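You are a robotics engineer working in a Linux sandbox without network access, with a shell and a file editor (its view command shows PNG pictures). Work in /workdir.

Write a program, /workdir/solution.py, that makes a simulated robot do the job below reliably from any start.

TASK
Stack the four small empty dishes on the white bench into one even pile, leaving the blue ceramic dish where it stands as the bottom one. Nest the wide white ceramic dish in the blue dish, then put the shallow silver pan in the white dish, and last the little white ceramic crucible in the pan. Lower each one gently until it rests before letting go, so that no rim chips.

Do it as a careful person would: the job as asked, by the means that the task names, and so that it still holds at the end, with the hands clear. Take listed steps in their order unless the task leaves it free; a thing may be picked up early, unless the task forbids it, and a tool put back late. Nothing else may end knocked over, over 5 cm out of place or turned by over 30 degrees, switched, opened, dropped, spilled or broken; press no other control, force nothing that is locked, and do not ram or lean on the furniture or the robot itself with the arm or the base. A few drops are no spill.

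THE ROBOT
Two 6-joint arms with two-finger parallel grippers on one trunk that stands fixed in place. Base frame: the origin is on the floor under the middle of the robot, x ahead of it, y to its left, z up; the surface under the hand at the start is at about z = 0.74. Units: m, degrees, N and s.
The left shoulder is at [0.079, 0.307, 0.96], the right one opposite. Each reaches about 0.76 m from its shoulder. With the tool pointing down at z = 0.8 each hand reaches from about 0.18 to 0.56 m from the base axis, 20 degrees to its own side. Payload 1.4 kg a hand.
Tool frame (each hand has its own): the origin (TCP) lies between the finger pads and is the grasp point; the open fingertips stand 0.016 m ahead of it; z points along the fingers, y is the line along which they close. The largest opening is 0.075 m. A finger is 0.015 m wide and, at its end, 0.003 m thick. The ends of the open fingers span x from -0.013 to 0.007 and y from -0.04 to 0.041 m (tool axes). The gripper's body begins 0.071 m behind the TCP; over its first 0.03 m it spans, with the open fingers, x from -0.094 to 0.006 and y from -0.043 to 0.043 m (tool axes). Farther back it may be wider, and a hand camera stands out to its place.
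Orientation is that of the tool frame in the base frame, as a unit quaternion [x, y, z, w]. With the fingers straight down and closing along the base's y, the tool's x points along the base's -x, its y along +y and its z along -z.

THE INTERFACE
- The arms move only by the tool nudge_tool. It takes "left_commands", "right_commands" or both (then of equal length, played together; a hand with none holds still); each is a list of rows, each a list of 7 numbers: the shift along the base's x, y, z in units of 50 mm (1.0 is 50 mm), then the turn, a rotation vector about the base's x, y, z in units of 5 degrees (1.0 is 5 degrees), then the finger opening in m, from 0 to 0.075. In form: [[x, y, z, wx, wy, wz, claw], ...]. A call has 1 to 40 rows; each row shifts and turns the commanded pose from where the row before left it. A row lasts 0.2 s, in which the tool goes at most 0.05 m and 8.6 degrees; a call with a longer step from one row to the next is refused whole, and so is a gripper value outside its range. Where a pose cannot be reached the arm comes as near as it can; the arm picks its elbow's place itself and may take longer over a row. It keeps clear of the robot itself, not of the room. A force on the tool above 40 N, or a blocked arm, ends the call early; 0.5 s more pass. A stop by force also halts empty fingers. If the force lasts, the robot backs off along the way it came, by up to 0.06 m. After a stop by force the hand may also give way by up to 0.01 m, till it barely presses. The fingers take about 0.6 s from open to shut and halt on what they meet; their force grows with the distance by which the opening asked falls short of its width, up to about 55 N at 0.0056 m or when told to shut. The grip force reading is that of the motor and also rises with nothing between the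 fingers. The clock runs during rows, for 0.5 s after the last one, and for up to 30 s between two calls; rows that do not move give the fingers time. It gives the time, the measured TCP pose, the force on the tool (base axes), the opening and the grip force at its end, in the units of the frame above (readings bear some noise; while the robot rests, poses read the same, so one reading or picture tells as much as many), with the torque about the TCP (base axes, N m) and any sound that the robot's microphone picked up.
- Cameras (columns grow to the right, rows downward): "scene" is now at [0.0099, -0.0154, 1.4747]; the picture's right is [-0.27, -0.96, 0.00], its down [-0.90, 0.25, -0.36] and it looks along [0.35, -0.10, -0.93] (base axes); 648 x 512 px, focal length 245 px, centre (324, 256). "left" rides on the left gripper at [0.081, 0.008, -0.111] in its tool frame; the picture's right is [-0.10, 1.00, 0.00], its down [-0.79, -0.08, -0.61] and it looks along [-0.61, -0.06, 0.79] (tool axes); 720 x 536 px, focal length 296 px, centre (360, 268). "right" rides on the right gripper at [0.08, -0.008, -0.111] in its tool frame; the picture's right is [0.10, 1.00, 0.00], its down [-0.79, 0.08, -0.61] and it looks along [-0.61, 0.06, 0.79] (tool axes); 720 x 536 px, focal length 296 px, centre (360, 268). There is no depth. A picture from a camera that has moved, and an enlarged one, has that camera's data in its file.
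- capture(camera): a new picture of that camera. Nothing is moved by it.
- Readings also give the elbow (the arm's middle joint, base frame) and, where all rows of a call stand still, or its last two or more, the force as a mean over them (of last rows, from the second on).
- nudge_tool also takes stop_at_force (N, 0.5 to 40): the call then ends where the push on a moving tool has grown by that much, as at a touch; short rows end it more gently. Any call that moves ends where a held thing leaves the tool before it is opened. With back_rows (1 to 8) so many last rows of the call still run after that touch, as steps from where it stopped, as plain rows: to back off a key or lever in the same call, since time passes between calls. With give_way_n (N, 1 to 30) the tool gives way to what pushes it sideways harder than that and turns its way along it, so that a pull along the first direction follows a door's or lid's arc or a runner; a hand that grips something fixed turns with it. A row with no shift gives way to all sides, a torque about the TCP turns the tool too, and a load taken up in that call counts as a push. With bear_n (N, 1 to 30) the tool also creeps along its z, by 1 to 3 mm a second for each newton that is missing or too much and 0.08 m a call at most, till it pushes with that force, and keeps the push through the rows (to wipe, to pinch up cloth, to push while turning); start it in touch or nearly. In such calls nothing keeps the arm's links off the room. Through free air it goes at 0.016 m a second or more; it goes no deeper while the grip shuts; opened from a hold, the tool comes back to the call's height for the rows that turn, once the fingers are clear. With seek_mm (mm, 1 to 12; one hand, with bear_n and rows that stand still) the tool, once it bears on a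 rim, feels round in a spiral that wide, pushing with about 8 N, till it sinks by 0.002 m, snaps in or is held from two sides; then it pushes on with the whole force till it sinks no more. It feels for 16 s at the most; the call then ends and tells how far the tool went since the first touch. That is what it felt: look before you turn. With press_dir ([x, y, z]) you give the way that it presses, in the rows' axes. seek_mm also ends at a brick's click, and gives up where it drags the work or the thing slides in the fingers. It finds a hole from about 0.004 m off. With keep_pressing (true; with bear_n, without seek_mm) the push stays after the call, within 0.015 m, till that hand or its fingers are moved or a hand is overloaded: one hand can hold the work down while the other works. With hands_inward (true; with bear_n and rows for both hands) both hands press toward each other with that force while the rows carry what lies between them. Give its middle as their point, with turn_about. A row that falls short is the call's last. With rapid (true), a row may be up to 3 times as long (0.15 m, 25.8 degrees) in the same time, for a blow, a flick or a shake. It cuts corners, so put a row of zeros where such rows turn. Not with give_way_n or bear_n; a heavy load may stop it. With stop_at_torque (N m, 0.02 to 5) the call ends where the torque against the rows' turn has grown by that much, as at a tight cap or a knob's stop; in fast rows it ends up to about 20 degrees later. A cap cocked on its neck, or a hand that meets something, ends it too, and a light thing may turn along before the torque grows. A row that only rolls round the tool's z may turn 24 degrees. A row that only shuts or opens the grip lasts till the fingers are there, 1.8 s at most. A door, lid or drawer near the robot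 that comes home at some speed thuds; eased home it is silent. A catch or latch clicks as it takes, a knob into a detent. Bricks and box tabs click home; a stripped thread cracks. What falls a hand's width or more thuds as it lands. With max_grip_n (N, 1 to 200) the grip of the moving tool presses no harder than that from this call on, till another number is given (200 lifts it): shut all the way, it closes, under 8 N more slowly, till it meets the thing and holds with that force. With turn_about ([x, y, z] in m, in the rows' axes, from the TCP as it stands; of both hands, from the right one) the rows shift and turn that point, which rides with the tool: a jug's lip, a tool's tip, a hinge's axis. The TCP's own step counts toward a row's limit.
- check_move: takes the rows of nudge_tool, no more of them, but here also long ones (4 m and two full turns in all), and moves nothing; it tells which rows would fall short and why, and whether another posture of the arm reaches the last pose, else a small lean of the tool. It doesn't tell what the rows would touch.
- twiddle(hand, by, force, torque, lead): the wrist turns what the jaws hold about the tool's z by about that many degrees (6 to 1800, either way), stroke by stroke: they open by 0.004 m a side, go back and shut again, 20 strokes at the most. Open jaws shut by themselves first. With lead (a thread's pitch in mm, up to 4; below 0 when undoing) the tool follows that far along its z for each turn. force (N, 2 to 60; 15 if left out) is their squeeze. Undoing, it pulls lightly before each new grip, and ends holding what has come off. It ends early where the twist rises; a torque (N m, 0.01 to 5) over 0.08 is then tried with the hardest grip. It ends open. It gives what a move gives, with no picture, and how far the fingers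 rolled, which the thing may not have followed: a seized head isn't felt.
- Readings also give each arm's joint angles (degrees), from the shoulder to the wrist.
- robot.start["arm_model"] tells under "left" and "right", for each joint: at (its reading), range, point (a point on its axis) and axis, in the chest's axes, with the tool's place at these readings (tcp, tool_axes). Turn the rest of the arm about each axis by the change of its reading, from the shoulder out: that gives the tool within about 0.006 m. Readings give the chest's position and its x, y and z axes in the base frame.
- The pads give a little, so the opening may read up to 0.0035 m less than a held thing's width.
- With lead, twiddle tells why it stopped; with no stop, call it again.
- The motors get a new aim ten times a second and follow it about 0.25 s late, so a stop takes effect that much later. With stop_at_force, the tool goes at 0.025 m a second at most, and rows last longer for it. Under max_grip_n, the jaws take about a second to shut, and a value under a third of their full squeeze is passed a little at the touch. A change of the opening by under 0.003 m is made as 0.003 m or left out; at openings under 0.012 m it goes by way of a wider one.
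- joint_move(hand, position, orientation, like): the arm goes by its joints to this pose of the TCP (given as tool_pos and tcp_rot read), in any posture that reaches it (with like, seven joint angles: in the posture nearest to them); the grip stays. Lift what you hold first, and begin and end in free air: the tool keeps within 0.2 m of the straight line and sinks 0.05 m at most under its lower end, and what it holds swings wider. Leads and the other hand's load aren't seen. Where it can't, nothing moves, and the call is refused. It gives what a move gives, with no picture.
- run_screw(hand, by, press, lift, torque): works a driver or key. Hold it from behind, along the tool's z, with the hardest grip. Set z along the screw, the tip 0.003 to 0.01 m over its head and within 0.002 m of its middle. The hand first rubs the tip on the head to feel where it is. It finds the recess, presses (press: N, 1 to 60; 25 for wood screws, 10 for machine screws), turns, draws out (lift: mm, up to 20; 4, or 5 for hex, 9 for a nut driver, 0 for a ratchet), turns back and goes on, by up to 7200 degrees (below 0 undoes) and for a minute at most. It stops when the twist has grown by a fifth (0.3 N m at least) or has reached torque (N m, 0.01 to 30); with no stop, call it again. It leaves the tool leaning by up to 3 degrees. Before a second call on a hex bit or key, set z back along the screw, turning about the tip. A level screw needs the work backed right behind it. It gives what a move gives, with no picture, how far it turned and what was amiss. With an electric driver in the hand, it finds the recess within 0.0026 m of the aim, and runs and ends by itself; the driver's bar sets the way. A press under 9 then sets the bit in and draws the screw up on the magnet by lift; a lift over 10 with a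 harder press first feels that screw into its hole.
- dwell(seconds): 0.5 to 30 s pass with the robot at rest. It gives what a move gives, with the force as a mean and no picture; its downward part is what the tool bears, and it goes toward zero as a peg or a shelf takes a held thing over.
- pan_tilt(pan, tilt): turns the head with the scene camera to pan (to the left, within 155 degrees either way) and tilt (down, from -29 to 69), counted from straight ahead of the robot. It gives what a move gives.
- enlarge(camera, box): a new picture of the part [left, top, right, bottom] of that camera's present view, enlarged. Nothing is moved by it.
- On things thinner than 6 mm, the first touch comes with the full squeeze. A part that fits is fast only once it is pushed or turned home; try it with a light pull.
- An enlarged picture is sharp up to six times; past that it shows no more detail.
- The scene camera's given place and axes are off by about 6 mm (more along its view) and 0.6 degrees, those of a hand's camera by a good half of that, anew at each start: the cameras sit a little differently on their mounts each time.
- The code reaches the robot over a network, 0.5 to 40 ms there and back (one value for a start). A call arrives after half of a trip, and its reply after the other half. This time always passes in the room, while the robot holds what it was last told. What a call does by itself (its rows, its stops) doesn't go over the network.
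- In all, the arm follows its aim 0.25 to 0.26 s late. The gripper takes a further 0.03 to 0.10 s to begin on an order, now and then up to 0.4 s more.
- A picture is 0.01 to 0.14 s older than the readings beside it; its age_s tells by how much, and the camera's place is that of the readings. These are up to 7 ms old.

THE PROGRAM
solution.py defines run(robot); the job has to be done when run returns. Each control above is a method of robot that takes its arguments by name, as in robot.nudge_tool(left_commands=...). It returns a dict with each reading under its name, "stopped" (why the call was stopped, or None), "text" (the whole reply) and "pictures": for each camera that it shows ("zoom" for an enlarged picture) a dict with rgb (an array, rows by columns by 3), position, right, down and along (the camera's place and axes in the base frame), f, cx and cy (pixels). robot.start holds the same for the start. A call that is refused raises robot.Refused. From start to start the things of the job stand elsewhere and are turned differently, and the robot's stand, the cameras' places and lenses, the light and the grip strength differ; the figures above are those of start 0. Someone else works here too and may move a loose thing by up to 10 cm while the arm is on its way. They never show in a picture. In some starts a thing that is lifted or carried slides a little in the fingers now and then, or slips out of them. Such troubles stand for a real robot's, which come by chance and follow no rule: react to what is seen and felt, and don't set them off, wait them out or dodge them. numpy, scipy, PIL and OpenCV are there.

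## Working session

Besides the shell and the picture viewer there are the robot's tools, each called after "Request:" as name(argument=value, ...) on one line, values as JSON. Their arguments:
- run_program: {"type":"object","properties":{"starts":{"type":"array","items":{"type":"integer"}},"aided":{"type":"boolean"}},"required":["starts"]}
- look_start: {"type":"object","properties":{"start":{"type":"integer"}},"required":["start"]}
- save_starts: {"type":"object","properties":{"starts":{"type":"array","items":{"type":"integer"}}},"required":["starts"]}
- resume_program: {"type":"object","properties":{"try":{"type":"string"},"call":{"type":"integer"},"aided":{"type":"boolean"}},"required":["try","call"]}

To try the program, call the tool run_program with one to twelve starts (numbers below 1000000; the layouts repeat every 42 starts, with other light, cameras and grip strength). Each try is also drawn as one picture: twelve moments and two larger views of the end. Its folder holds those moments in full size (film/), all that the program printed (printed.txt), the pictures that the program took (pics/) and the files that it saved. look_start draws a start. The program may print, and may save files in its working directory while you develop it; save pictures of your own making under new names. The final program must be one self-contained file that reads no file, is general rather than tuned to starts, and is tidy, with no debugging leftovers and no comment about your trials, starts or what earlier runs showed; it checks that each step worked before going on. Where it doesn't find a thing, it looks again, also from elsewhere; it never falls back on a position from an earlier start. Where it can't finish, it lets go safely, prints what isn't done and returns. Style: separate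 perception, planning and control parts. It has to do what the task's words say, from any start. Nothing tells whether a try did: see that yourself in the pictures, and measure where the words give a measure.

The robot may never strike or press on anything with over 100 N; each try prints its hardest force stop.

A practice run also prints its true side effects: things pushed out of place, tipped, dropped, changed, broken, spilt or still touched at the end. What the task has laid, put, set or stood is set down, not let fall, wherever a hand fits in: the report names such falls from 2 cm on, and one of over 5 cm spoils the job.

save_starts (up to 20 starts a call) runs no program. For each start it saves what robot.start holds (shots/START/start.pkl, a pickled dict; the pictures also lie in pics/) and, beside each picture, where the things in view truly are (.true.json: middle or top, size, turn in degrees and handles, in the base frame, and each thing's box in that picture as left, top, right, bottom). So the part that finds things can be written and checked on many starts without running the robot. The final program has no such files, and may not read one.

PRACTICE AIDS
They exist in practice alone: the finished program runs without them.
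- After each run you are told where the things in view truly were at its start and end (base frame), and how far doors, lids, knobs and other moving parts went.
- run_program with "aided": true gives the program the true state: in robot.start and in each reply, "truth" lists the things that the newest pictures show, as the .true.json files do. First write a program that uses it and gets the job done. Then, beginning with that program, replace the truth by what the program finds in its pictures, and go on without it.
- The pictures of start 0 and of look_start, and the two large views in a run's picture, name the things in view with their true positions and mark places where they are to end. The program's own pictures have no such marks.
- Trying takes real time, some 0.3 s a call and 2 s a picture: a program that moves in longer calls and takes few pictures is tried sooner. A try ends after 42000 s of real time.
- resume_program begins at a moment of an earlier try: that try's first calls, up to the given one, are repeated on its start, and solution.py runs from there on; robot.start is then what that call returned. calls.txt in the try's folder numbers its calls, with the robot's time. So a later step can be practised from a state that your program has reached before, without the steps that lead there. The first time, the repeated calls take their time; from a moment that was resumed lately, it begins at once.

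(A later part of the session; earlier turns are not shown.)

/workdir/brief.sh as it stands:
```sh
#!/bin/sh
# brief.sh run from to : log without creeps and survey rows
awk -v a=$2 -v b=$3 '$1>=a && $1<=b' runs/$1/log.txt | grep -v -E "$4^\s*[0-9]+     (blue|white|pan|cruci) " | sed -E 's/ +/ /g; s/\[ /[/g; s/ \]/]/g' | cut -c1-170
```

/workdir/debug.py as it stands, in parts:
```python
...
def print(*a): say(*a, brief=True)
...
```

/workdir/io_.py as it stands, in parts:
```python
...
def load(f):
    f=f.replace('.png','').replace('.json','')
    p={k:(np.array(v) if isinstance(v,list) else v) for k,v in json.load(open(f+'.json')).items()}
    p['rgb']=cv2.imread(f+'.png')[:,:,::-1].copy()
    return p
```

```bash
cd /workdir && ./brief.sh 012_start21 0 400 'creep|' | head -150; ls runs/012_start21 | head -30
```

```text
 7 fit white 0.63 [467.3 -176.5 776.1] moved [2.2 -0.9 -18.9] tilt [0.3 0.1] T[494. 19. 755.] foot 0.74 tilt 0
 7 SURVEY pile 1
 7 PLAN white dish right 1.00 [0. -15.] [0. 0.] 
 9 fingers (0.06,) 0.06 0.0
 11 fingers (0.02,) 0.0201 0.0
 12 calibrate right [500. -464. 740.] True [-0.1 -2.3 1.]
 14 fit white 0.64 [493.1 27.2 770.6] moved [3.3 19.9 0.6] tilt [1.1 -0.9] T[494. 19. 755.] foot 0.74 tilt 0
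 16 fit white 0.58 [493.4 29. 772.1] moved [-1.2 3. 0.5] tilt [-0.2 -0.2] T[494. 19. 755.] foot 0.74 tilt 0
 20 fit white 0.55 [495.4 27. 772.9] moved [2.1 -1.9 1.1] tilt [-0. -0.2] T[494. 19. 755.] foot 0.74 tilt 0
 24 fit white 0.57 [493.4 28.6 772.] moved [-2. 1.6 -0.9] tilt [0. 0.1] T[494. 19. 755.] foot 0.74 tilt 0
 25 fingers (0.0, 7) 0.0046 59.1
 27 fit white 0.50 [493.6 30.4 798.4] moved [-1.6 0.4 0.8] tilt [-0. -0.6] T[493. 22. 780.] foot 0.764 tilt 1
 27 held [-2.8 -55.1 18.3] [-0.1 -14.8] level [-1.2 -0.9 0.] 
 29 fit white 0.59 [462.7 -152.9 833.3] moved [0.1 0. -0.2] tilt [0. 0.4] T[460. -159. 818.] foot 0.802 tilt 1
 29 fit blue 0.69 [472.3 -158.7 780.3] moved [7.1 16.9 0.3] tilt [-0.7 0.3] T[469. -165. 760.] foot 0.74 tilt 0
 29 held [-2.8 -55.2 18.5] [-0.1 -14.7] level [-1. -0.1 0.] rel [-9. 5.5 53.1]
 34 fit white 0.60 [470.4 -160. 818.3] moved [-0.2 0.1 0.] tilt [-0. -0.] T[468. -166. 803.] foot 0.788 tilt 0
 34 fit blue 0.65 [470.8 -159.2 780.4] moved [-0.7 -0.8 1.] tilt [0.1 0.] T[469. -165. 760.] foot 0.74 tilt 0
 34 held [-2.9 -55. 18.5] [-0.1 -14.8] level [-1. -0.2 0.] rel [-0.5 -0.8 37.8]
 37 fit white 0.59 [471.3 -159.6 801.8] moved [-0.3 0.2 -0.1] tilt [-0.3 -0.2] T[470. -166. 788.] foot 0.772 tilt 1
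 37 fit blue 0.59 [470.3 -158.9 779.8] moved [-0.6 0.2 -0.7] tilt [-0. -0.] T[469. -165. 760.] foot 0.74 tilt 0
 37 held [-3.1 -54.6 18.5] [-0. -14.8] level [-1. -0.2 0.] rel [1. -0.7 22.]
 44 fit white 0.58 [471.6 -159.1 792.8] moved [0.7 -0.2 -0.3] tilt [-0.5 -0.3] T[470. -166. 779.] foot 0.763 tilt 1
 44 fit blue 0.35 [475.1 -155.3 758.1] moved [4.8 3.6 -21.7] tilt [-0. -0.1] T[470. -165. 760.] foot 0.74 tilt 0
 58 fingers (0.009600000000000001, 5) 0.0091 0.0
 60 Looking again: the pile is not where it was.
 66 fit white 0.61 [467.3 -176.8 777.] moved [1.6 -0.7 -18.] tilt [0.6 0.3] T[495. 23. 755.] foot 0.74 tilt 0
 66 SURVEY pile 1
 66 PLAN white dish right 1.00 [0. -15.] [0. 0.] 
 68 fit white 0.62 [494.3 30.6 770.9] moved [2.5 19.4 0.9] tilt [1.1 -0.9] T[495. 23. 755.] foot 0.74 tilt 0
 70 fit white 0.60 [493.9 32.8 772.1] moved [-1.8 3.4 0.2] tilt [-0.2 -0.3] T[495. 23. 755.] foot 0.74 tilt 0
 74 fit white 0.56 [494.7 32.1 772.9] moved [0.9 -0.6 1.1] tilt [-0. -0.2] T[495. 23. 755.] foot 0.74 tilt 0
 75 fingers (0.0, 7) 0.0046 58.9
 77 fit white 0.49 [492.5 33.4 798.7] moved [-3.5 0.3 -0.9] tilt [-0.1 -0.2] T[492. 24. 781.] foot 0.765 tilt 0
 77 held [-2.6 -55.1 19.2] [0.5 -14.8] level [-1.3 -0.9 0.] 
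 79 fit white 0.58 [466. -149.4 831.4] moved [0. 0.1 0.2] tilt [0. 0.3] T[464. -156. 816.] foot 0.8 tilt 0
 79 fit blue 0.69 [471.3 -159.3 780.5] moved [5.6 16.8 0.5] tilt [-0.7 0.3] T[468. -166. 760.] foot 0.74 tilt 0
 79 held [-2.7 -55.2 19.] [0.4 -14.8] level [-1. -0.2 0.] rel [-4.7 9.6 50.9]
 85 fit white 0.59 [470. -159.2 817.6] moved [-0.1 -0.1 -0.2] tilt [0. -0.] T[468. -166. 802.] foot 0.786 tilt 0
 85 fit blue 0.65 [470.4 -159.2 780.9] moved [-0.3 -0.2 1.1] tilt [0. 0.1] T[468. -166. 760.] foot 0.74 tilt 0
 85 held [-2.7 -55. 19.2] [0.4 -14.9] level [-1. -0.2 0.] rel [-0.4 -0. 36.7]
 88 fit white 0.59 [470.8 -159.2 802.7] moved [-0.1 -0. 0.] tilt [0.1 0.1] T[469. -166. 788.] foot 0.772 tilt 0
 88 fit blue 0.61 [470.2 -159.3 780.3] moved [-0.2 -0.1 -0.6] tilt [0. -0.] T[468. -166. 760.] foot 0.74 tilt 0
 88 held [-2.7 -55. 19.1] [0.3 -14.8] level [-1. -0.3 0.] rel [0.6 0.1 22.4]
 95 fit white 0.59 [470.2 -158.8 792.8] moved [0.3 0.2 -0.2] tilt [0.1 -0.1] T[468. -166. 779.] foot 0.763 tilt 0
 95 fit blue 0.35 [473.7 -155.1 757.8] moved [3.5 4.1 -22.5] tilt [-0. -0.] T[468. -166. 760.] foot 0.74 tilt 0
110 fingers (0.009600000000000001, 5) 0.0087 0.0
112 Looking again: the pile is not where it was.
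118 fit white 0.61 [463.1 -176.5 776.3] moved [2. -0.8 -18.7] tilt [0.6 0.4] T[493. 24. 755.] foot 0.74 tilt 0
118 SURVEY pile 1
118 PLAN white dish left 0.44 [0. 15.] [0. -60.] 
120 fingers (0.06,) 0.06 0.0
122 fingers (0.02,) 0.0201 0.1
123 calibrate left [476. 304. 740.] True [1.6 0.5 -2.3]
125 fit white 0.62 [490.2 23.1 773.6] moved [2.9 10.8 3.6] tilt [-1.4 2.8] T[493. 24. 755.] foot 0.74 tilt 0
127 fit white 0.59 [489.7 26.6 773.] moved [1.3 -0.2 0.5] tilt [-0.1 0.1] T[493. 24. 755.] foot 0.74 tilt 0
131 fit white 0.54 [488.4 23.7 773.2] moved [-1.3 -3. 0.4] tilt [-0.1 -0.] T[493. 24. 755.] foot 0.74 tilt 0
135 fit white 0.56 [488. 23.9 772.2] moved [-0.4 0.3 -0.8] tilt [0.1 0.1] T[493. 24. 755.] foot 0.74 tilt 0
136 fingers (0.0, 7) 0.0042 58.8
138 fit white 0.58 [487.9 25.5 797.3] moved [-2. -0.6 -0.2] tilt [-0.3 -0.3] T[491. 24. 779.] foot 0.763 tilt 0
138 held [-3.8 55.6 20.] [0.5 14.6] level [2.9 1.6 -0.] 
140 fit white 0.51 [439.6 -188. 845.] moved [-0.3 0.8 0.8] tilt [-0.9 0.1] T[441. -188. 823.] foot 0.804 tilt 3
140 fit blue 0.66 [462.2 -164.3 785.5] moved [1.1 11.4 5.5] tilt [1.4 0.5] T[466. -165. 760.] foot 0.74 tilt 0
140 held [-3.6 54.9 19.] [0.4 15.2] level [3.4 0.2 0.] rel [-24.1 -24.2 58.7]
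146 fit white 0.56 [461.6 -161. 818.4] moved [0. -0.3 -0.7] tilt [0.3 -0.7] T[459. -161. 798.] foot 0.782 tilt 0
146 fit blue 0.52 [469.1 -162.6 789.1] moved [5.4 1.1 2.6] tilt [0.1 0.] T[466. -165. 760.] foot 0.74 tilt 0
146 held [-3.7 55.1 19.7] [0.3 15.] level [3.4 0.1 0.] rel [-7.5 1.7 29.2]
149 fit white 0.57 [470.3 -162.5 827.9] moved [0.1 0.1 -0.1] tilt [0.2 -0.1] T[468. -164. 807.] foot 0.791 tilt 1
149 fit blue 0.58 [466.1 -166.9 777.2] moved [-3.1 -4.2 -12.] tilt [0.1 -0.] T[466. -165. 760.] foot 0.74 tilt 0
149 held [-3.6 55. 19.8] [0.3 15.1] level [3.4 0. 0.] rel [4.2 4.4 50.7]
153 fit white 0.55 [467.6 -167.9 816.5] moved [-0. -0. 0.5] tilt [-0.6 1.1] T[465. -169. 795.] foot 0.777 tilt 2
153 fit blue 0.49 [466.2 -166.5 779.6] moved [0.1 0.4 2.4] tilt [-0. -0.] T[466. -165. 760.] foot 0.74 tilt 0
153 held [-3.6 55.2 19.4] [0.4 14.6] level [3.4 0. 0.] rel [1.4 -1.4 36.9]
157 fit white 0.57 [465.7 -166.2 816.2] moved [-0.2 -0.1 0.1] tilt [0.1 -0.4] T[465. -166. 795.] foot 0.779 tilt 0
157 fit blue 0.56 [467.4 -164.9 789.1] moved [1.3 1.6 9.5] tilt [-0. 0.] T[466. -165. 760.] foot 0.74 tilt 0
157 held [-3.9 55.2 19.3] [0.4 14.7] level [3.4 0. 0.] rel [-1.7 -1.3 27.]
160 fit white 0.57 [467.8 -164.8 809.7] moved [0.4 0.1 -0.3] tilt [-0.1 -0.2] T[465. -166. 789.] foot 0.773 tilt 1
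160 fit blue 0.55 [469.1 -163.5 787.6] moved [1.7 1.4 -1.5] tilt [0.1 -0.] T[466. -165. 760.] foot 0.74 tilt 0
160 held [-3.5 55.2 19.6] [0.4 14.8] level [3.4 -0. 0.] rel [-1.3 -1.2 22.]
167 fit white 0.56 [469. -163.5 802.1] moved [-0.2 -0.1 0.1] tilt [-0.1 0.2] T[466. -165. 782.] foot 0.765 tilt 1
167 fit blue 0.38 [470.3 -159.2 797.1] moved [1.1 4.4 9.4] tilt [-0. -0.] T[466. -164. 760.] foot 0.74 tilt 0
181 fingers (0.0092, 5) 0.0087 0.1
183 Looking again: the pile is not where it was.
189 fit white 0.61 [462.8 -172.7 776.6] moved [1.8 -0.7 -18.4] tilt [0.5 0.2] T[493. 25. 755.] foot 0.74 tilt 0
189 SURVEY pile 1
189 PLAN white dish right 1.00 [0. -15.] [0. 0.] 
191 fit white 0.64 [492.2 33.3 771.3] moved [3.6 20. 1.3] tilt [1.2 -0.9] T[493. 25. 755.] foot 0.74 tilt 0
195 fit white 0.57 [492.9 35.3 773.] moved [-0.8 3.2 0.7] tilt [-0.4 -0.3] T[493. 25. 755.] foot 0.74 tilt 0
199 fit white 0.56 [492.5 35.1 773.] moved [-0.3 -0.1 0.4] tilt [-0.1 -0.1] T[493. 25. 755.] foot 0.74 tilt 0
200 fingers (0.0, 7) 0.0046 59.0
202 fit white 0.50 [494.2 37.6 800.] moved [0.5 2. 1.] tilt [-1. 0.8] T[495. 28. 781.] foot 0.764 tilt 1
202 held [-2.2 -54.8 19.6] [-1.6 -15.1] level [-1.3 -0.7 0.] 
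204 fit white 0.59 [463.1 -147. 829.8] moved [0.1 0.1 0.1] tilt [0.1 0.6] T[461. -153. 814.] foot 0.798 tilt 0
204 fit blue 0.69 [468. -155.3 780.9] moved [7. 16.7 0.9] tilt [-0.6 0.2] T[465. -161. 760.] foot 0.74 tilt 0
204 held [-2.3 -54.9 19.6] [-1.7 -15.] level [-1. -0.1 0.] rel [-4.4 8.1 49.1]
208 fit white 0.61 [466.9 -155.4 817.1] moved [-0.3 0.1 -0.4] tilt [0.2 -0.1] T[466. -161. 803.] foot 0.787 tilt 0
208 fit blue 0.65 [466.3 -155.3 780.] moved [-1.2 -0.3 -0.2] tilt [0.1 0.1] T[465. -161. 760.] foot 0.74 tilt 0
208 held [-2.4 -54.5 19.9] [-1.6 -15.1] level [-1. -0.2 0.] rel [0.6 -0.1 37.2]
211 fit white 0.60 [466.8 -155.8 800.9] moved [0.5 -0.1 0.1] tilt [0.2 0.1] T[465. -163. 786.] foot 0.771 tilt 0
211 fit blue 0.54 [466. -154.6 781.] moved [-0.3 0.7 1.] tilt [0. -0.] T[465. -162. 760.] foot 0.74 tilt 0
211 held [-2.3 -55.1 19.9] [-1.5 -15.1] level [-1. -0.2 0.] rel [0.8 -1.2 20.]
218 fit white 0.59 [466.7 -153.5 793.1] moved [0.3 0. -0.5] tilt [-0.1 -0.1] T[465. -162. 779.] foot 0.764 tilt 0
218 fit blue 0.47 [465.9 -153.9 780.7] moved [-0.2 0.7 -0.3] tilt [0.1 0.] T[465. -162. 760.] foot 0.74 tilt 0
218 held [-2.3 -55.2 20.5] [-1.4 -14.8] level [-1. -0.3 0.] rel [0.8 0.3 12.3]
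220 fingers (0.009600000000000001, 5) 0.0087 0.0
228 fit white 0.58 [464.2 -173.1 791.5] moved [2.2 -0.9 -3.5] tilt [-0.3 0.1] T[465. -162. 779.] foot 0.764 tilt 0
228 fit pan 0.31 [426.8 -153.2 825.3] moved [-35.3 19. 41.8] tilt [0.1 -0.6] T[472. -324. 748.] foot 0.74 tilt 0
228 SURVEY pile 2
228 PLAN pan right 0.99 [0. -19.] [-12. 0.] 
230 fit pan 0.65 [474.1 -320.6 753.5] moved [3.9 13.7 0.] tilt [0.5 0.] T[472. -324. 748.] foot 0.74 tilt 0
232 fit pan 0.62 [474.3 -318.3 754.3] moved [-0.4 2.3 0.4] tilt [0.2 0.1] T[472. -324. 748.] foot 0.74 tilt 0
235 fit pan 0.60 [473.9 -320.4 754.2] moved [-0.5 -2.2 -0.2] tilt [-0.1 -0.] T[472. -324. 748.] foot 0.74 tilt 0
236 fingers (0.0, 7) 0.0015 59.0
238 fit pan 0.52 [467.1 -316.1 781.] moved [-3.6 5.4 3.2] tilt [1.1 1.9] T[466. -318. 771.] foot 0.763 tilt 1
238 held [-5.6 -37.1 17.3] [-1.5 -19.2] level [0.1 -0.6 -0.] 
240 fit pan 0.60 [466.1 -144.7 829.] moved [1.5 1. -1.5] tilt [0.4 -2.1] T[465. -151. 821.] foot 0.812 tilt 1
240 fit white 0.71 [467.2 -154.1 794.] moved [5.1 18.1 -1.] tilt [-0.3 -0.8] T[465. -162. 779.] foot 0.764 tilt 0
240 held [-6.6 -38. 19.3] [0.2 -19.5] level [-0.7 -0.2 0.] rel [-0.9 9.9 34.9]
243 fit pan 0.61 [467.8 -155.9 815.8] moved [-0.5 -0.4 0.7] tilt [0.2 0.6] T[467. -160. 808.] foot 0.799 tilt 2
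243 fit white 0.71 [467.2 -157.3 793.3] moved [0.3 -2.6 -0.5] tilt [-0. 0.] T[465. -162. 779.] foot 0.764 tilt 0
243 held [-6.2 -37.8 18.5] [-0.1 -19.8] level [-0.7 -0.2 0.] rel [0.6 1.3 22.5]
246 fit pan 0.64 [470. -157. 787.2] moved [0.6 0.7 -1.7] tilt [-1.7 0.3] T[469. -162. 781.] foot 0.771 tilt 2
246 fit white 0.65 [467.3 -157.3 793.2] moved [0. -0.1 -0.] tilt [-0. 0.] T[465. -162. 779.] foot 0.764 tilt 0
246 held [-6.9 -37.7 20.3] [-0.6 -18.3] level [-0.6 -0.2 0.] rel [2.7 0.4 -6.]
248 fit pan 0.62 [469.1 -156.6 789.1] moved [-0.1 0.4 0.2] tilt [-0.1 -0.2] T[468. -162. 782.] foot 0.774 tilt 1
248 fit white 0.65 [467.2 -156.7 793.9] moved [-0.1 0.7 0.7] tilt [0. -0.1] T[465. -162. 779.] foot 0.764 tilt 0
248 held [-7.3 -37.7 20.] [-0.4 -18.4] level [-0.7 -0.2 0.] rel [1.9 0. -4.8]
254 fit pan 0.64 [470.9 -156.6 782.] moved [0.3 -0.1 -0.3] tilt [-0.6 -0.1] T[470. -161. 776.] foot 0.767 tilt 1
254 fit white 0.67 [467.1 -157.2 793.2] moved [-0.1 -0.5 -0.7] tilt [-0. 0.] T[465. -162. 779.] foot 0.764 tilt 0
254 held [-7.1 -37.9 20.4] [-0.4 -18.3] level [-0.7 -0.2 0.] rel [3.9 0.6 -11.2]
256 fingers (0.0055, 5) 0.0053 0.0
264 fit white 0.69 [461.5 -172.9 790.9] moved [2.5 -0.9 -4.1] tilt [-0.5 0.6] T[465. -162. 779.] foot 0.763 tilt 1
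264 fit pan 0.53 [469.6 -174.3 771.9] moved [10.6 -2.4 -11.6] tilt [0.1 1.5] T[470. -162. 775.] foot 0.767 tilt 1
264 fit cruci 0.19 [455.9 -168.1 819.3] moved [-6.5 3.6 8.8] tilt [-0.1 0.7] T[473. 180. 760.] foot 0.74 tilt 0
264 SURVEY pile 3
264 PLAN crucible right 0.86 [-38. 0.] [36. 0.] 
266 fit cruci 0.63 [475.6 183.8 784.8] moved [8.1 16.8 4.8] tilt [-0.9 -0.6] T[473. 180. 760.] foot 0.74 tilt 0
269 fit cruci 0.48 [469.1 184. 788.1] moved [-5.4 0.8 3.6] tilt [-1.2 0.3] T[473. 180. 760.] foot 0.74 tilt 0
271 fit cruci 0.43 [468.5 184.3 788.5] moved [-0.1 0.2 0.6] tilt [0.3 -0.8] T[473. 180. 760.] foot 0.74 tilt 0
275 fit cruci 0.51 [471.4 185.5 786.4] moved [2.7 1.5 -2.] tilt [1.2 0.9] T[473. 180. 760.] foot 0.74 tilt 0
279 fit cruci 0.52 [473. 182.6 788.6] moved [1.8 -2.9 2.] tilt [-0.6 0.5] T[473. 180. 760.] foot 0.74 tilt 0
283 fit cruci 0.50 [472.7 181.5 788.6] moved [-0.4 -1. 0.1] tilt [-0.3 0.1] T[473. 180. 760.] foot 0.74 tilt 0
284 fingers (0.0, 7) 0.0403 16.2
286 fit cruci 0.49 [471.5 178.6 808.4] moved [0.5 -1.2 -2.6] tilt [1.4 -1.] T[472. 176. 780.] foot 0.759 tilt 2
286 held [-4.8 -0.8 -0.7] [-38.1 -1.8] level [0.4 1.5 0.] 
288 fit cruci 0.49 [459.7 -171.1 856.4] moved [-0.3 0.2 -0.] tilt [0.4 0.1] T[461. -171. 835.] foot 0.814 tilt 1
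288 fit white 0.66 [463.7 -161.6 794.3] moved [4.7 10.4 -0.7] tilt [0.9 0.6] T[465. -162. 779.] foot 0.763 tilt 1
288 held [-4.6 -0.6 -0.8] [-38.1 -2.] level [1. 0.6 0.] rel [-4.9 -10.1 61.9]
293 fit cruci 0.46 [464.3 -161. 841.1] moved [0.9 0.6 -0.4] tilt [0.3 -0.4] T[465. -163. 820.] foot 0.8 tilt 0
293 fit white 0.65 [464.1 -159.1 793.6] moved [-0.5 1.9 -0.9] tilt [0.1 0.] T[465. -162. 779.] foot 0.763 tilt 1
calls.txt
f007_whi.jpg
f014_whi.jpg
f016_whi.jpg
f020_whi.jpg
f024_whi.jpg
f027_whi.jpg
f029_blu.jpg
f029_whi.jpg
f034_blu.jpg
f034_whi.jpg
f037_blu.jpg
f037_whi.jpg
f044_blu.jpg
f044_whi.jpg
f066_whi.jpg
f068_whi.jpg
f070_whi.jpg
f074_whi.jpg
f077_whi.jpg
f079_blu.jpg
f079_whi.jpg
f085_blu.jpg
f085_whi.jpg
f088_blu.jpg
f088_whi.jpg
f095_blu.jpg
f095_whi.jpg
f118_whi.jpg
f125_whi.jpg
```

```bash
cd /workdir && cat mont.py && R=runs/012_start21 && python3 mont.py v/a.jpg 3 0.6 $R/f029_blu.jpg $R/f037_blu.jpg $R/f044_blu.jpg $R/f240_whi.jpg $R/f254_pan.jpg $R/f288_whi.jpg; ./brief.sh 012_start21 240 340 | head -90
```

```text
import sys,cv2,numpy as np
def mont(files,cols,out,scale=1.0):
    ims=[cv2.imread(f) if isinstance(f,str) else f for f in files]
    h=max(i.shape[0] for i in ims); w=max(i.shape[1] for i in ims)
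    rows=(len(ims)+cols-1)//cols
    M=np.zeros((rows*h,cols*w,3),np.uint8)
    for k,i in enumerate(ims):
        M[k//cols*h:k//cols*h+i.shape[0],k%cols*w:k%cols*w+i.shape[1]]=i
    if scale!=1: M=cv2.resize(M,None,fx=scale,fy=scale,interpolation=cv2.INTER_AREA if scale<1 else cv2.INTER_CUBIC)
    cv2.imwrite(out,M)
if __name__=='__main__':
    mont(sys.argv[4:],int(sys.argv[2]),sys.argv[1],float(sys.argv[3]))
240 fit pan 0.60 [466.1 -144.7 829.] moved [1.5 1. -1.5] tilt [0.4 -2.1] T[465. -151. 821.] foot 0.812 tilt 1
240 fit white 0.71 [467.2 -154.1 794.] moved [5.1 18.1 -1.] tilt [-0.3 -0.8] T[465. -162. 779.] foot 0.764 tilt 0
240 held [-6.6 -38. 19.3] [0.2 -19.5] level [-0.7 -0.2 0.] rel [-0.9 9.9 34.9]
241 creep z 831.7 err [-1.6 0.3 -1.2] [0.3 0.4 0.1] F [-0.3, -0.5, 0.5] w 0.0015
242 creep z 820.6 err [-0.1 -0.8 -0.3] [-0.2 -0.1 0.] F [-0.6, -0.5, 2.3] w 0.0015
243 fit pan 0.61 [467.8 -155.9 815.8] moved [-0.5 -0.4 0.7] tilt [0.2 0.6] T[467. -160. 808.] foot 0.799 tilt 2
243 fit white 0.71 [467.2 -157.3 793.3] moved [0.3 -2.6 -0.5] tilt [-0. 0.] T[465. -162. 779.] foot 0.764 tilt 0
243 held [-6.2 -37.8 18.5] [-0.1 -19.8] level [-0.7 -0.2 0.] rel [0.6 1.3 22.5]
244 creep z 792.7 err [-2. 1.1 -0.6] [0.4 0.4 0.1] F [-0.1, 0.5, 1.8] w 0.0015
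245 creep z 793.4 err [0.7 -0.6 0.1] [0.2 -0.2 0.1] F [-2.9, -1.1, 2.9] w 0.0015
246 fit pan 0.64 [470. -157. 787.2] moved [0.6 0.7 -1.7] tilt [-1.7 0.3] T[469. -162. 781.] foot 0.771 tilt 2
246 fit white 0.65 [467.3 -157.3 793.2] moved [0. -0.1 -0.] tilt [-0. 0.] T[465. -162. 779.] foot 0.764 tilt 0
246 held [-6.9 -37.7 20.3] [-0.6 -18.3] level [-0.6 -0.2 0.] rel [2.7 0.4 -6.]
247 creep z 796.0 err [0.4 0.3 -0.1] [0. -0.2 0.] F [-0.1, -0.1, -2.7] w 0.0015
248 fit pan 0.62 [469.1 -156.6 789.1] moved [-0.1 0.4 0.2] tilt [-0.1 -0.2] T[468. -162. 782.] foot 0.774 tilt 1
248 fit white 0.65 [467.2 -156.7 793.9] moved [-0.1 0.7 0.7] tilt [0. -0.1] T[465. -162. 779.] foot 0.764 tilt 0
248 held [-7.3 -37.7 20.] [-0.4 -18.4] level [-0.7 -0.2 0.] rel [1.9 0. -4.8]
249 creep z 793.9 err [4.4 3.6 1.5] [0.3 -0.5 0.2] F [-1.5, -1.8, 0.7] w 0.0015
250 creep z 789.8 err [-0.2 1.5 -1.1] [0.2 -0. 0.3] F [-1.1, -0.6, 0.5] w 0.0015
251 creep z 789.2 err [-0.4 0.9 -0.2] [0.2 0.1 0.2] F [0.7, 0.0, 2.3] w 0.0015
252 creep z 789.2 err [1.2 0.4 1.3] [-0. -0.3 0.] F [-1.5, -0.7, 2.3] w 0.0015
253 creep z 789.0 err [1.9 0.1 2.6] [0.1 -0.5 0.1] F [-1.5, 0.1, 3.4] w 0.0015
254 fit pan 0.64 [470.9 -156.6 782.] moved [0.3 -0.1 -0.3] tilt [-0.6 -0.1] T[470. -161. 776.] foot 0.767 tilt 1
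254 fit white 0.67 [467.1 -157.2 793.2] moved [-0.1 -0.5 -0.7] tilt [-0. 0.] T[465. -162. 779.] foot 0.764 tilt 0
254 held [-7.1 -37.9 20.4] [-0.4 -18.3] level [-0.7 -0.2 0.] rel [3.9 0.6 -11.2]
256 fingers (0.0055, 5) 0.0053 0.0
257 creep z 821.8 err [0.7 -0.8 -0.7] [-0.3 0.2 0.] F [4.3, 1.6, -2.1] w 0.0053
264 fit white 0.69 [461.5 -172.9 790.9] moved [2.5 -0.9 -4.1] tilt [-0.5 0.6] T[465. -162. 779.] foot 0.763 tilt 1
264 fit pan 0.53 [469.6 -174.3 771.9] moved [10.6 -2.4 -11.6] tilt [0.1 1.5] T[470. -162. 775.] foot 0.767 tilt 1
264 fit cruci 0.19 [455.9 -168.1 819.3] moved [-6.5 3.6 8.8] tilt [-0.1 0.7] T[473. 180. 760.] foot 0.74 tilt 0
264 SURVEY pile 3
264 PLAN crucible right 0.86 [-38. 0.] [36. 0.] 
266 fit cruci 0.63 [475.6 183.8 784.8] moved [8.1 16.8 4.8] tilt [-0.9 -0.6] T[473. 180. 760.] foot 0.74 tilt 0
267 creep z 806.6 err [2.6 -0.8 -3.4] [-0.1 -0.2 -0.1] F [4.3, 5.3, -1.1] w 0.0642
268 creep z 811.1 err [2.1 -0.1 1.1] [0.2 -0.5 -0.] F [5.7, 5.4, -1.6] w 0.0642
269 fit cruci 0.48 [469.1 184. 788.1] moved [-5.4 0.8 3.6] tilt [-1.2 0.3] T[473. 180. 760.] foot 0.74 tilt 0
270 creep z 813.1 err [0.1 2. -0.3] [-0. -0.2 0.2] F [5.3, 5.6, -0.7] w 0.0642
271 fit cruci 0.43 [468.5 184.3 788.5] moved [-0.1 0.2 0.6] tilt [0.3 -0.8] T[473. 180. 760.] foot 0.74 tilt 0
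272 creep z 785.2 err [0.2 1.3 2.8] [0.1 -0.1 -0.1] F [-7.2, -8.0, 1.8] w 0.0642
273 creep z 783.5 err [0.7 0.7 1.1] [0.4 -0. -0.2] F [0.5, -0.1, 2.2] w 0.0642
274 creep z 780.8 err [-2.2 1.2 -1.6] [-0.1 0.3 0.] F [-4.4, -5.9, 2.2] w 0.0642
275 fit cruci 0.51 [471.4 185.5 786.4] moved [2.7 1.5 -2.] tilt [1.2 0.9] T[473. 180. 760.] foot 0.74 tilt 0
276 creep z 781.5 err [-0.5 0.7 0.9] [0.2 -0.1 -0.1] F [-4.7, -6.4, 0.6] w 0.0642
277 creep z 780.0 err [1.1 1.1 -0.6] [-0. -0. -0.2] F [-9.1, -11.8, 2.6] w 0.0642
278 creep z 780.8 err [0.7 -0.2 0.2] [-0.1 0.3 -0.2] F [4.6, 6.7, -2.5] w 0.0642
279 fit cruci 0.52 [473. 182.6 788.6] moved [1.8 -2.9 2.] tilt [-0.6 0.5] T[473. 180. 760.] foot 0.74 tilt 0
280 creep z 782.2 err [0.1 -1.2 -0.3] [-0.3 0.1 0.2] F [10.2, 13.9, -2.8] w 0.0642
281 creep z 781.9 err [0. -1.1 -0.6] [-0.3 0.1 0.2] F [3.1, 4.0, -2.1] w 0.0642
282 creep z 782.5 err [0. -1.3 -0.] [-0.2 -0.2 0.3] F [4.4, 7.4, -0.9] w 0.0642
283 fit cruci 0.50 [472.7 181.5 788.6] moved [-0.4 -1. 0.1] tilt [-0.3 0.1] T[473. 180. 760.] foot 0.74 tilt 0
284 fingers (0.0, 7) 0.0403 16.2
285 creep z 804.9 err [-1.7 -1.7 -2.6] [-0.4 0.2 0.1] F [8.2, 10.4, -3.9] w 0.0403
286 fit cruci 0.49 [471.5 178.6 808.4] moved [0.5 -1.2 -2.6] tilt [1.4 -1.] T[472. 176. 780.] foot 0.759 tilt 2
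286 held [-4.8 -0.8 -0.7] [-38.1 -1.8] level [0.4 1.5 0.] 
288 fit cruci 0.49 [459.7 -171.1 856.4] moved [-0.3 0.2 -0.] tilt [0.4 0.1] T[461. -171. 835.] foot 0.814 tilt 1
288 fit white 0.66 [463.7 -161.6 794.3] moved [4.7 10.4 -0.7] tilt [0.9 0.6] T[465. -162. 779.] foot 0.763 tilt 1
288 held [-4.6 -0.6 -0.8] [-38.1 -2.] level [1. 0.6 0.] rel [-4.9 -10.1 61.9]
289 creep z 850.5 err [-0.8 -0.9 -0.5] [0. -0.2 -0.] F [-5.0, -4.5, 0.3] w 0.0403
290 creep z 834.4 err [-5.4 -2.9 -4.6] [-0.3 0.5 -0.] F [1.0, -0.1, 0.6] w 0.0403
291 creep z 838.2 err [-1.3 -0.6 -0.8] [-0.3 0.3 -0.2] F [-2.4, -1.9, -0.1] w 0.0403
292 creep z 838.1 err [-1.2 -0.7 -0.9] [-0.2 0.3 -0.] F [-2.1, -0.9, 0.2] w 0.0403
293 fit cruci 0.46 [464.3 -161. 841.1] moved [0.9 0.6 -0.4] tilt [0.3 -0.4] T[465. -163. 820.] foot 0.8 tilt 0
293 fit white 0.65 [464.1 -159.1 793.6] moved [-0.5 1.9 -0.9] tilt [0.1 0.] T[465. -162. 779.] foot 0.763 tilt 1
293 held [-5. 0. 0.] [-38.1 -2.7] level [1. 0.6 0.] rel [0.1 -1.9 47.5]
294 creep z 813.3 err [1.6 0.4 0.2] [0.1 -0.1 -0.] F [0.3, -1.1, 1.7] w 0.0403
295 creep z 814.2 err [2. 0.2 1.1] [0.1 -0.1 -0.] F [3.0, 0.1, -2.1] w 0.0403
296 creep z 813.3 err [-0.4 -1. 0.2] [-0.3 -0. -0.] F [3.9, 1.5, -2.5] w 0.0403
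297 fit cruci 0.47 [463.3 -159.5 816.6] moved [-0.4 0.5 0.3] tilt [0.2 -0.6] T[465. -162. 795.] foot 0.775 tilt 1
297 fit white 0.60 [464.8 -159.6 794.6] moved [0.7 -0.5 0.9] tilt [-0.1 0.] T[465. -162. 779.] foot 0.763 tilt 1
297 held [-4.9 0.6 -0.5] [-38.2 -3.6] level [1. 0.6 0.] rel [-1.5 0. 22.1]
298 creep z 811.0 err [-0.2 0.6 1.3] [0.5 -0.1 -0.4] F [-1.8, -2.2, 0.3] w 0.0403
299 creep z 809.5 err [0.9 0.4 1.3] [0.1 -0.2 0.1] F [-2.0, -1.6, 2.2] w 0.0403
300 creep z 808.9 err [1.8 0.6 2.2] [0.3 -0.8 0.] F [1.0, 0.3, 2.7] w 0.0403
301 creep z 809.0 err [3.3 0.9 3.8] [0.1 -0.9 -0.2] F [-2.6, -1.0, 3.0] w 0.0403
302 creep z 808.5 err [3.6 0.8 4.8] [0.1 -1.2 0.1] F [-2.3, -1.9, 3.9] w 0.0403
303 fit cruci 0.42 [444.6 -161.8 817.6] moved [-23.7 -3. 5.7] tilt [3. 0.6] T[471. -162. 792.] foot 0.771 tilt 1
303 fit white 0.58 [464.1 -159.8 793.1] moved [-0.7 -0.2 -1.4] tilt [0.1 0.1] T[465. -162. 779.] foot 0.763 tilt 0
303 held [10. -2.7 -19.8] [-42.5 -2.9] level [1.1 0.5 0.] rel [-19.5 -2.1 24.4]
305 fingers (0.0563, 5) 0.0562 0.0
306 creep z 837.3 err [1.7 -1.1 1.8] [0.1 -0.5 0.3] F [4.4, 1.3, -1.7] w 0.0562
313 fit white 0.69 [462.7 -172.8 791.3] moved [2.3 -0.9 -3.7] tilt [-0.4 0.5] T[465. -162. 779.] foot 0.763 tilt 0
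313 fit pan 0.57 [470.4 -173.6 775.] moved [10. -1.7 -8.5] tilt [-0.5 0.8] T[470. -162. 775.] foot 0.767 tilt 0
313 fit cruci 0.69 [471. -172.7 808.] moved [5.9 -1.2 -2.5] tilt [-0.4 1.2] T[473. -161. 792.] foot 0.771 tilt 0
313 SURVEY pile 4
313 The four dishes are in one even pile.
```

View /workdir/v/a.jpg

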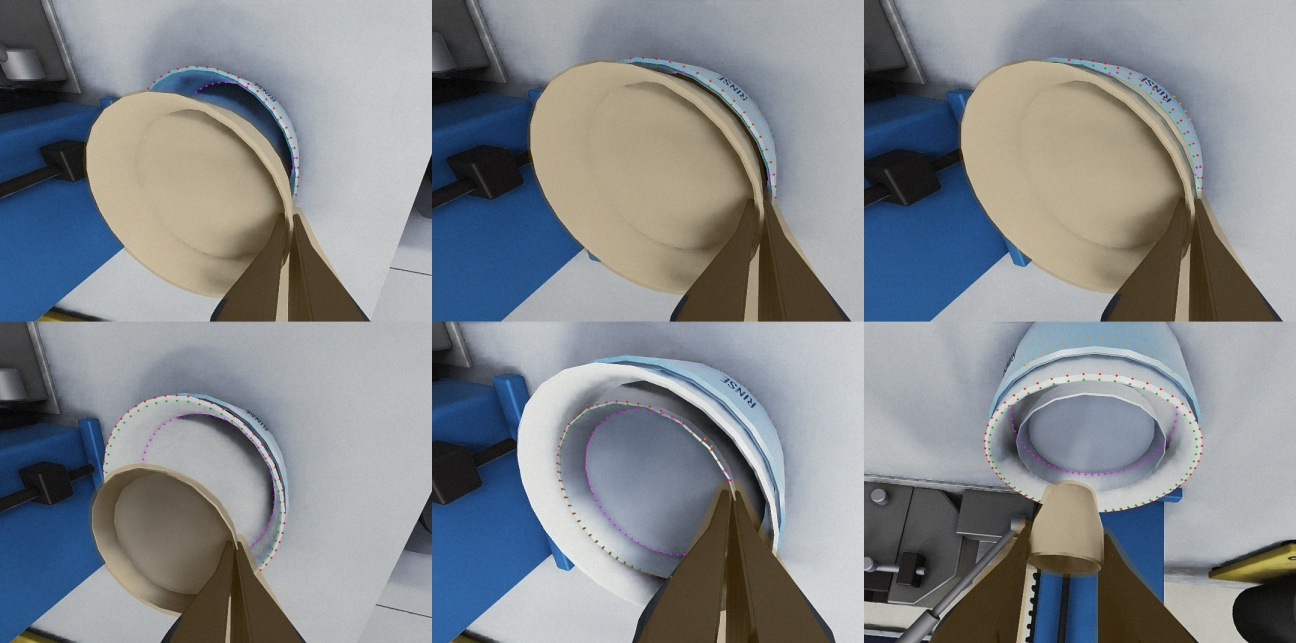

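```bash
cd /workdir && cat > t11.py <<'EOF'
import pickle,sys,glob,numpy as np
np.set_printoptions(precision=2,suppress=True,linewidth=200)
seqs=[]
for f in sorted(glob.glob('runs/*/log.pkl')):
    if not any(a in f for a in sys.argv[1:]): continue
    L=[e for e in pickle.load(open(f,'rb')) if e.get('kind')=='creep']
    for side in('left','right'):
        S=[e for e in L if e['side']==side]
        if S: seqs.append((f,side,S))
for f,side,S in seqs:
    print(f,side,len(S))
    mv=np.degrees(np.array([e['q']-e['q0'] for e in S])); ld=np.degrees(np.array([e['aim']-e['q'] for e in S]))
    for j in range(6):
        up=ld[mv[:,j]>0.15,j]; dn=ld[mv[:,j]<-0.15,j]
        if len(up)>1 and len(dn)>1: print('  j',j,f'up {np.median(up):5.2f} sd {up.std():.2f} n{len(up):3d} | dn {np.median(dn):5.2f} sd {dn.std():.2f} n{len(dn):3d} | off {(np.median(up)+np.median(dn))/2:5.2f} fr {(np.median(up)-np.median(dn))/2:5.2f}')
EOF
python3 t11.py 010 011 012
```

```text
runs/010_start21/log.pkl right 39
  j 0 up  0.14 sd 0.14 n 10 | dn -0.27 sd 0.13 n 12 | off -0.06 fr  0.20
  j 1 up  0.45 sd 0.25 n 16 | dn -0.82 sd 0.12 n  9 | off -0.18 fr  0.63
  j 2 up  0.60 sd 0.45 n 19 | dn -0.18 sd 0.27 n 16 | off  0.21 fr  0.39
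  j 3 up  0.40 sd 0.28 n 12 | dn -0.41 sd 0.46 n 22 | off -0.01 fr  0.41
  j 4 up  0.21 sd 0.23 n 10 | dn -0.20 sd 0.15 n  9 | off  0.01 fr  0.21
  j 5 up -0.03 sd 0.19 n 10 | dn -0.49 sd 0.19 n  7 | off -0.26 fr  0.23
runs/011_start0/log.pkl right 33
  j 0 up  0.19 sd 0.08 n  6 | dn -0.19 sd 0.09 n  9 | off -0.00 fr  0.19
  j 1 up  0.59 sd 0.26 n 14 | dn -0.80 sd 0.40 n  9 | off -0.11 fr  0.70
  j 2 up  0.48 sd 0.47 n 12 | dn -0.30 sd 0.33 n  8 | off  0.09 fr  0.39
  j 3 up  0.43 sd 0.22 n  9 | dn -0.36 sd 0.35 n 20 | off  0.04 fr  0.40
  j 4 up  0.00 sd 0.13 n  3 | dn -0.40 sd 0.21 n  8 | off -0.20 fr  0.20
  j 5 up  0.35 sd 0.17 n  5 | dn -0.38 sd 0.13 n  8 | off -0.01 fr  0.36
runs/011_start21/log.pkl right 38
  j 0 up  0.30 sd 0.13 n 10 | dn -0.15 sd 0.23 n 11 | off  0.08 fr  0.22
  j 1 up  0.64 sd 0.18 n 22 | dn -0.72 sd 0.16 n  7 | off -0.04 fr  0.68
  j 2 up  0.10 sd 0.26 n 18 | dn -0.67 sd 0.22 n 13 | off -0.28 fr  0.39
  j 3 up  0.85 sd 0.33 n  9 | dn -0.02 sd 0.30 n 23 | off  0.42 fr  0.44
  j 4 up  0.28 sd 0.08 n  5 | dn -0.19 sd 0.16 n  8 | off  0.04 fr  0.24
  j 5 up  0.00 sd 0.26 n  5 | dn -0.38 sd 0.19 n  5 | off -0.19 fr  0.19
runs/012_start0/log.pkl left 13
  j 1 up  0.52 sd 0.08 n  8 | dn -0.87 sd 0.15 n  3 | off -0.17 fr  0.70
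  j 2 up  0.48 sd 0.12 n  4 | dn -0.33 sd 0.12 n  3 | off  0.07 fr  0.40
  j 3 up  0.05 sd 0.21 n  4 | dn -0.59 sd 0.49 n  7 | off -0.27 fr  0.32
  j 4 up  0.05 sd 0.05 n  3 | dn -0.37 sd 0.04 n  2 | off -0.16 fr  0.21
runs/012_start0/log.pkl right 67
  j 0 up  0.11 sd 0.16 n 19 | dn -0.31 sd 0.19 n 16 | off -0.10 fr  0.21
  j 1 up  0.63 sd 0.18 n 28 | dn -0.89 sd 0.15 n 18 | off -0.13 fr  0.76
  j 2 up  0.09 sd 0.28 n 29 | dn -0.49 sd 0.20 n 17 | off -0.20 fr  0.29
  j 3 up  0.18 sd 0.21 n 14 | dn -0.16 sd 0.35 n 33 | off  0.01 fr  0.17
  j 4 up  0.32 sd 0.15 n 21 | dn -0.24 sd 0.18 n 17 | off  0.04 fr  0.28
  j 5 up  0.05 sd 0.20 n 18 | dn -0.50 sd 0.15 n 16 | off -0.22 fr  0.27
runs/012_start21/log.pkl left 40
  j 0 up  0.01 sd 0.13 n  9 | dn -0.26 sd 0.12 n 14 | off -0.13 fr  0.14
  j 1 up  1.02 sd 0.35 n 17 | dn -0.57 sd 0.26 n  6 | off  0.23 fr  0.80
  j 2 up -0.12 sd 0.49 n 19 | dn -0.68 sd 0.57 n 11 | off -0.40 fr  0.28
  j 3 up  0.51 sd 0.43 n 13 | dn  0.42 sd 0.67 n 20 | off  0.47 fr  0.04
  j 4 up  0.06 sd 0.20 n  8 | dn -0.58 sd 0.14 n  9 | off -0.26 fr  0.32
  j 5 up  0.24 sd 0.24 n  5 | dn -0.33 sd 0.18 n  9 | off -0.05 fr  0.29
runs/012_start21/log.pkl right 121
  j 0 up  0.23 sd 0.15 n 24 | dn -0.06 sd 0.18 n 22 | off  0.08 fr  0.14
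  j 1 up  0.42 sd 0.35 n 65 | dn -1.34 sd 0.39 n 23 | off -0.46 fr  0.88
  j 2 up  0.44 sd 0.48 n 58 | dn -0.27 sd 0.55 n 32 | off  0.08 fr  0.35
  j 3 up  0.39 sd 0.45 n 27 | dn -0.02 sd 0.52 n 78 | off  0.19 fr  0.20
  j 4 up  0.57 sd 0.22 n 24 | dn -0.14 sd 0.28 n 17 | off  0.21 fr  0.36
  j 5 up  0.16 sd 0.23 n 17 | dn -0.06 sd 0.27 n 15 | off  0.05 fr  0.11
```

```bash
cd /workdir && cat >> t11.py <<'EOF'
FR=np.array([.2,.72,.38,.33,.24,.25])
def ev(kind,g,g2=None):
    errs=[[] for _ in range(6)]
    for f,side,S in seqs:
        off=np.zeros(6); lead=np.array([-FR,FR]); prev=None
        for e in S:
            mv=np.degrees(e['q']-e['q0']); ld=np.degrees(e['aim']-e['q'])
            far=prev is None or np.degrees(np.abs(e['q0']-prev)).max()>5
            if far and g2 is not None: off*=g2
            prev=e['q']
            for j in range(6):
                if abs(mv[j])>0.15:
                    s=np.sign(mv[j]); w=int(s>0)
                    p=off[j]+s*FR[j] if kind=='off' else lead[w,j]
                    errs[j].append(ld[j]-p)
                    off[j]+=g*(ld[j]-p); lead[w,j]+=g*(ld[j]-p)
    return np.array([np.sqrt(np.mean(np.square(x))) for x in errs])
for k in('dir','off'):
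    for g in(0,.2,.35,.5,.7,1): print(k,g,ev(k,g))
for g2 in(0,.5): print('off .5 forget',g2,ev('off',.5,g2))
# by load
for name in(None,'white dish','pan','crucible'):
    r=[[] for _ in range(6)]
    for f,side,S in seqs:
        base=[np.median([np.degrees(e['aim']-e['q'])[j]-np.sign((e['q']-e['q0'])[j])*FR[j] for e in S if not e['held'] and abs((e['q']-e['q0'])[j])>.003] or [0]) for j in range(6)]
        for e in S:
            if e['held']==name:
                for j in range(6):
                    m=(e['q']-e['q0'])[j]
                    if abs(m)>.003: r[j].append(np.degrees(e['aim']-e['q'])[j]-np.sign(m)*FR[j]-base[j])
    sag=[np.degrees(e['sag']) for f,s,S in seqs for e in S if e['held']==name and name]
    print(name,np.array([np.mean(x) for x in r]),np.array([np.std(x) for x in r]),np.mean(sag,0) if sag else '')
EOF
python3 t11.py 010 011 012 | tail -19
```

```text
  j 5 up  0.16 sd 0.23 n 17 | dn -0.06 sd 0.27 n 15 | off  0.05 fr  0.11
dir 0 [0.17 0.4  0.49 0.54 0.26 0.27]
dir 0.2 [0.16 0.25 0.41 0.43 0.21 0.23]
dir 0.35 [0.16 0.24 0.41 0.42 0.21 0.22]
dir 0.5 [0.16 0.24 0.42 0.42 0.21 0.23]
dir 0.7 [0.17 0.24 0.43 0.43 0.22 0.25]
dir 1 [0.19 0.26 0.48 0.46 0.25 0.27]
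off 0 [0.17 0.4  0.49 0.54 0.26 0.27]
off 0.2 [0.15 0.24 0.39 0.42 0.2  0.22]
off 0.35 [0.16 0.23 0.39 0.42 0.2  0.22]
off 0.5 [0.16 0.23 0.4  0.43 0.21 0.23]
off 0.7 [0.17 0.24 0.42 0.45 0.22 0.24]
off 1 [0.19 0.26 0.47 0.49 0.24 0.27]
off .5 forget 0 [0.16 0.26 0.4  0.42 0.21 0.24]
off .5 forget 0.5 [0.16 0.24 0.4  0.42 0.21 0.23]
None [-0.02  0.01 -0.04  0.06 -0.01  0.03] [0.14 0.31 0.49 0.35 0.19 0.2 ] 
white dish [-0.    0.28 -0.14  0.3  -0.17  0.01] [0.17 0.3  0.44 0.51 0.2  0.23] [ 0.   -0.66 -0.43 -0.93  0.87 -0.13]
pan [-0.08 -0.15  0.23 -0.22  0.02 -0.01] [0.15 0.25 0.33 0.35 0.22 0.27] [ 0.   -0.03 -0.02 -0.05  0.04 -0.01]
crucible [-0.1  -0.05 -0.13  0.34 -0.07 -0.05] [0.08 0.14 0.2  0.66 0.19 0.19] [ 0.   -0.09 -0.06 -0.13  0.04 -0.  ]
```

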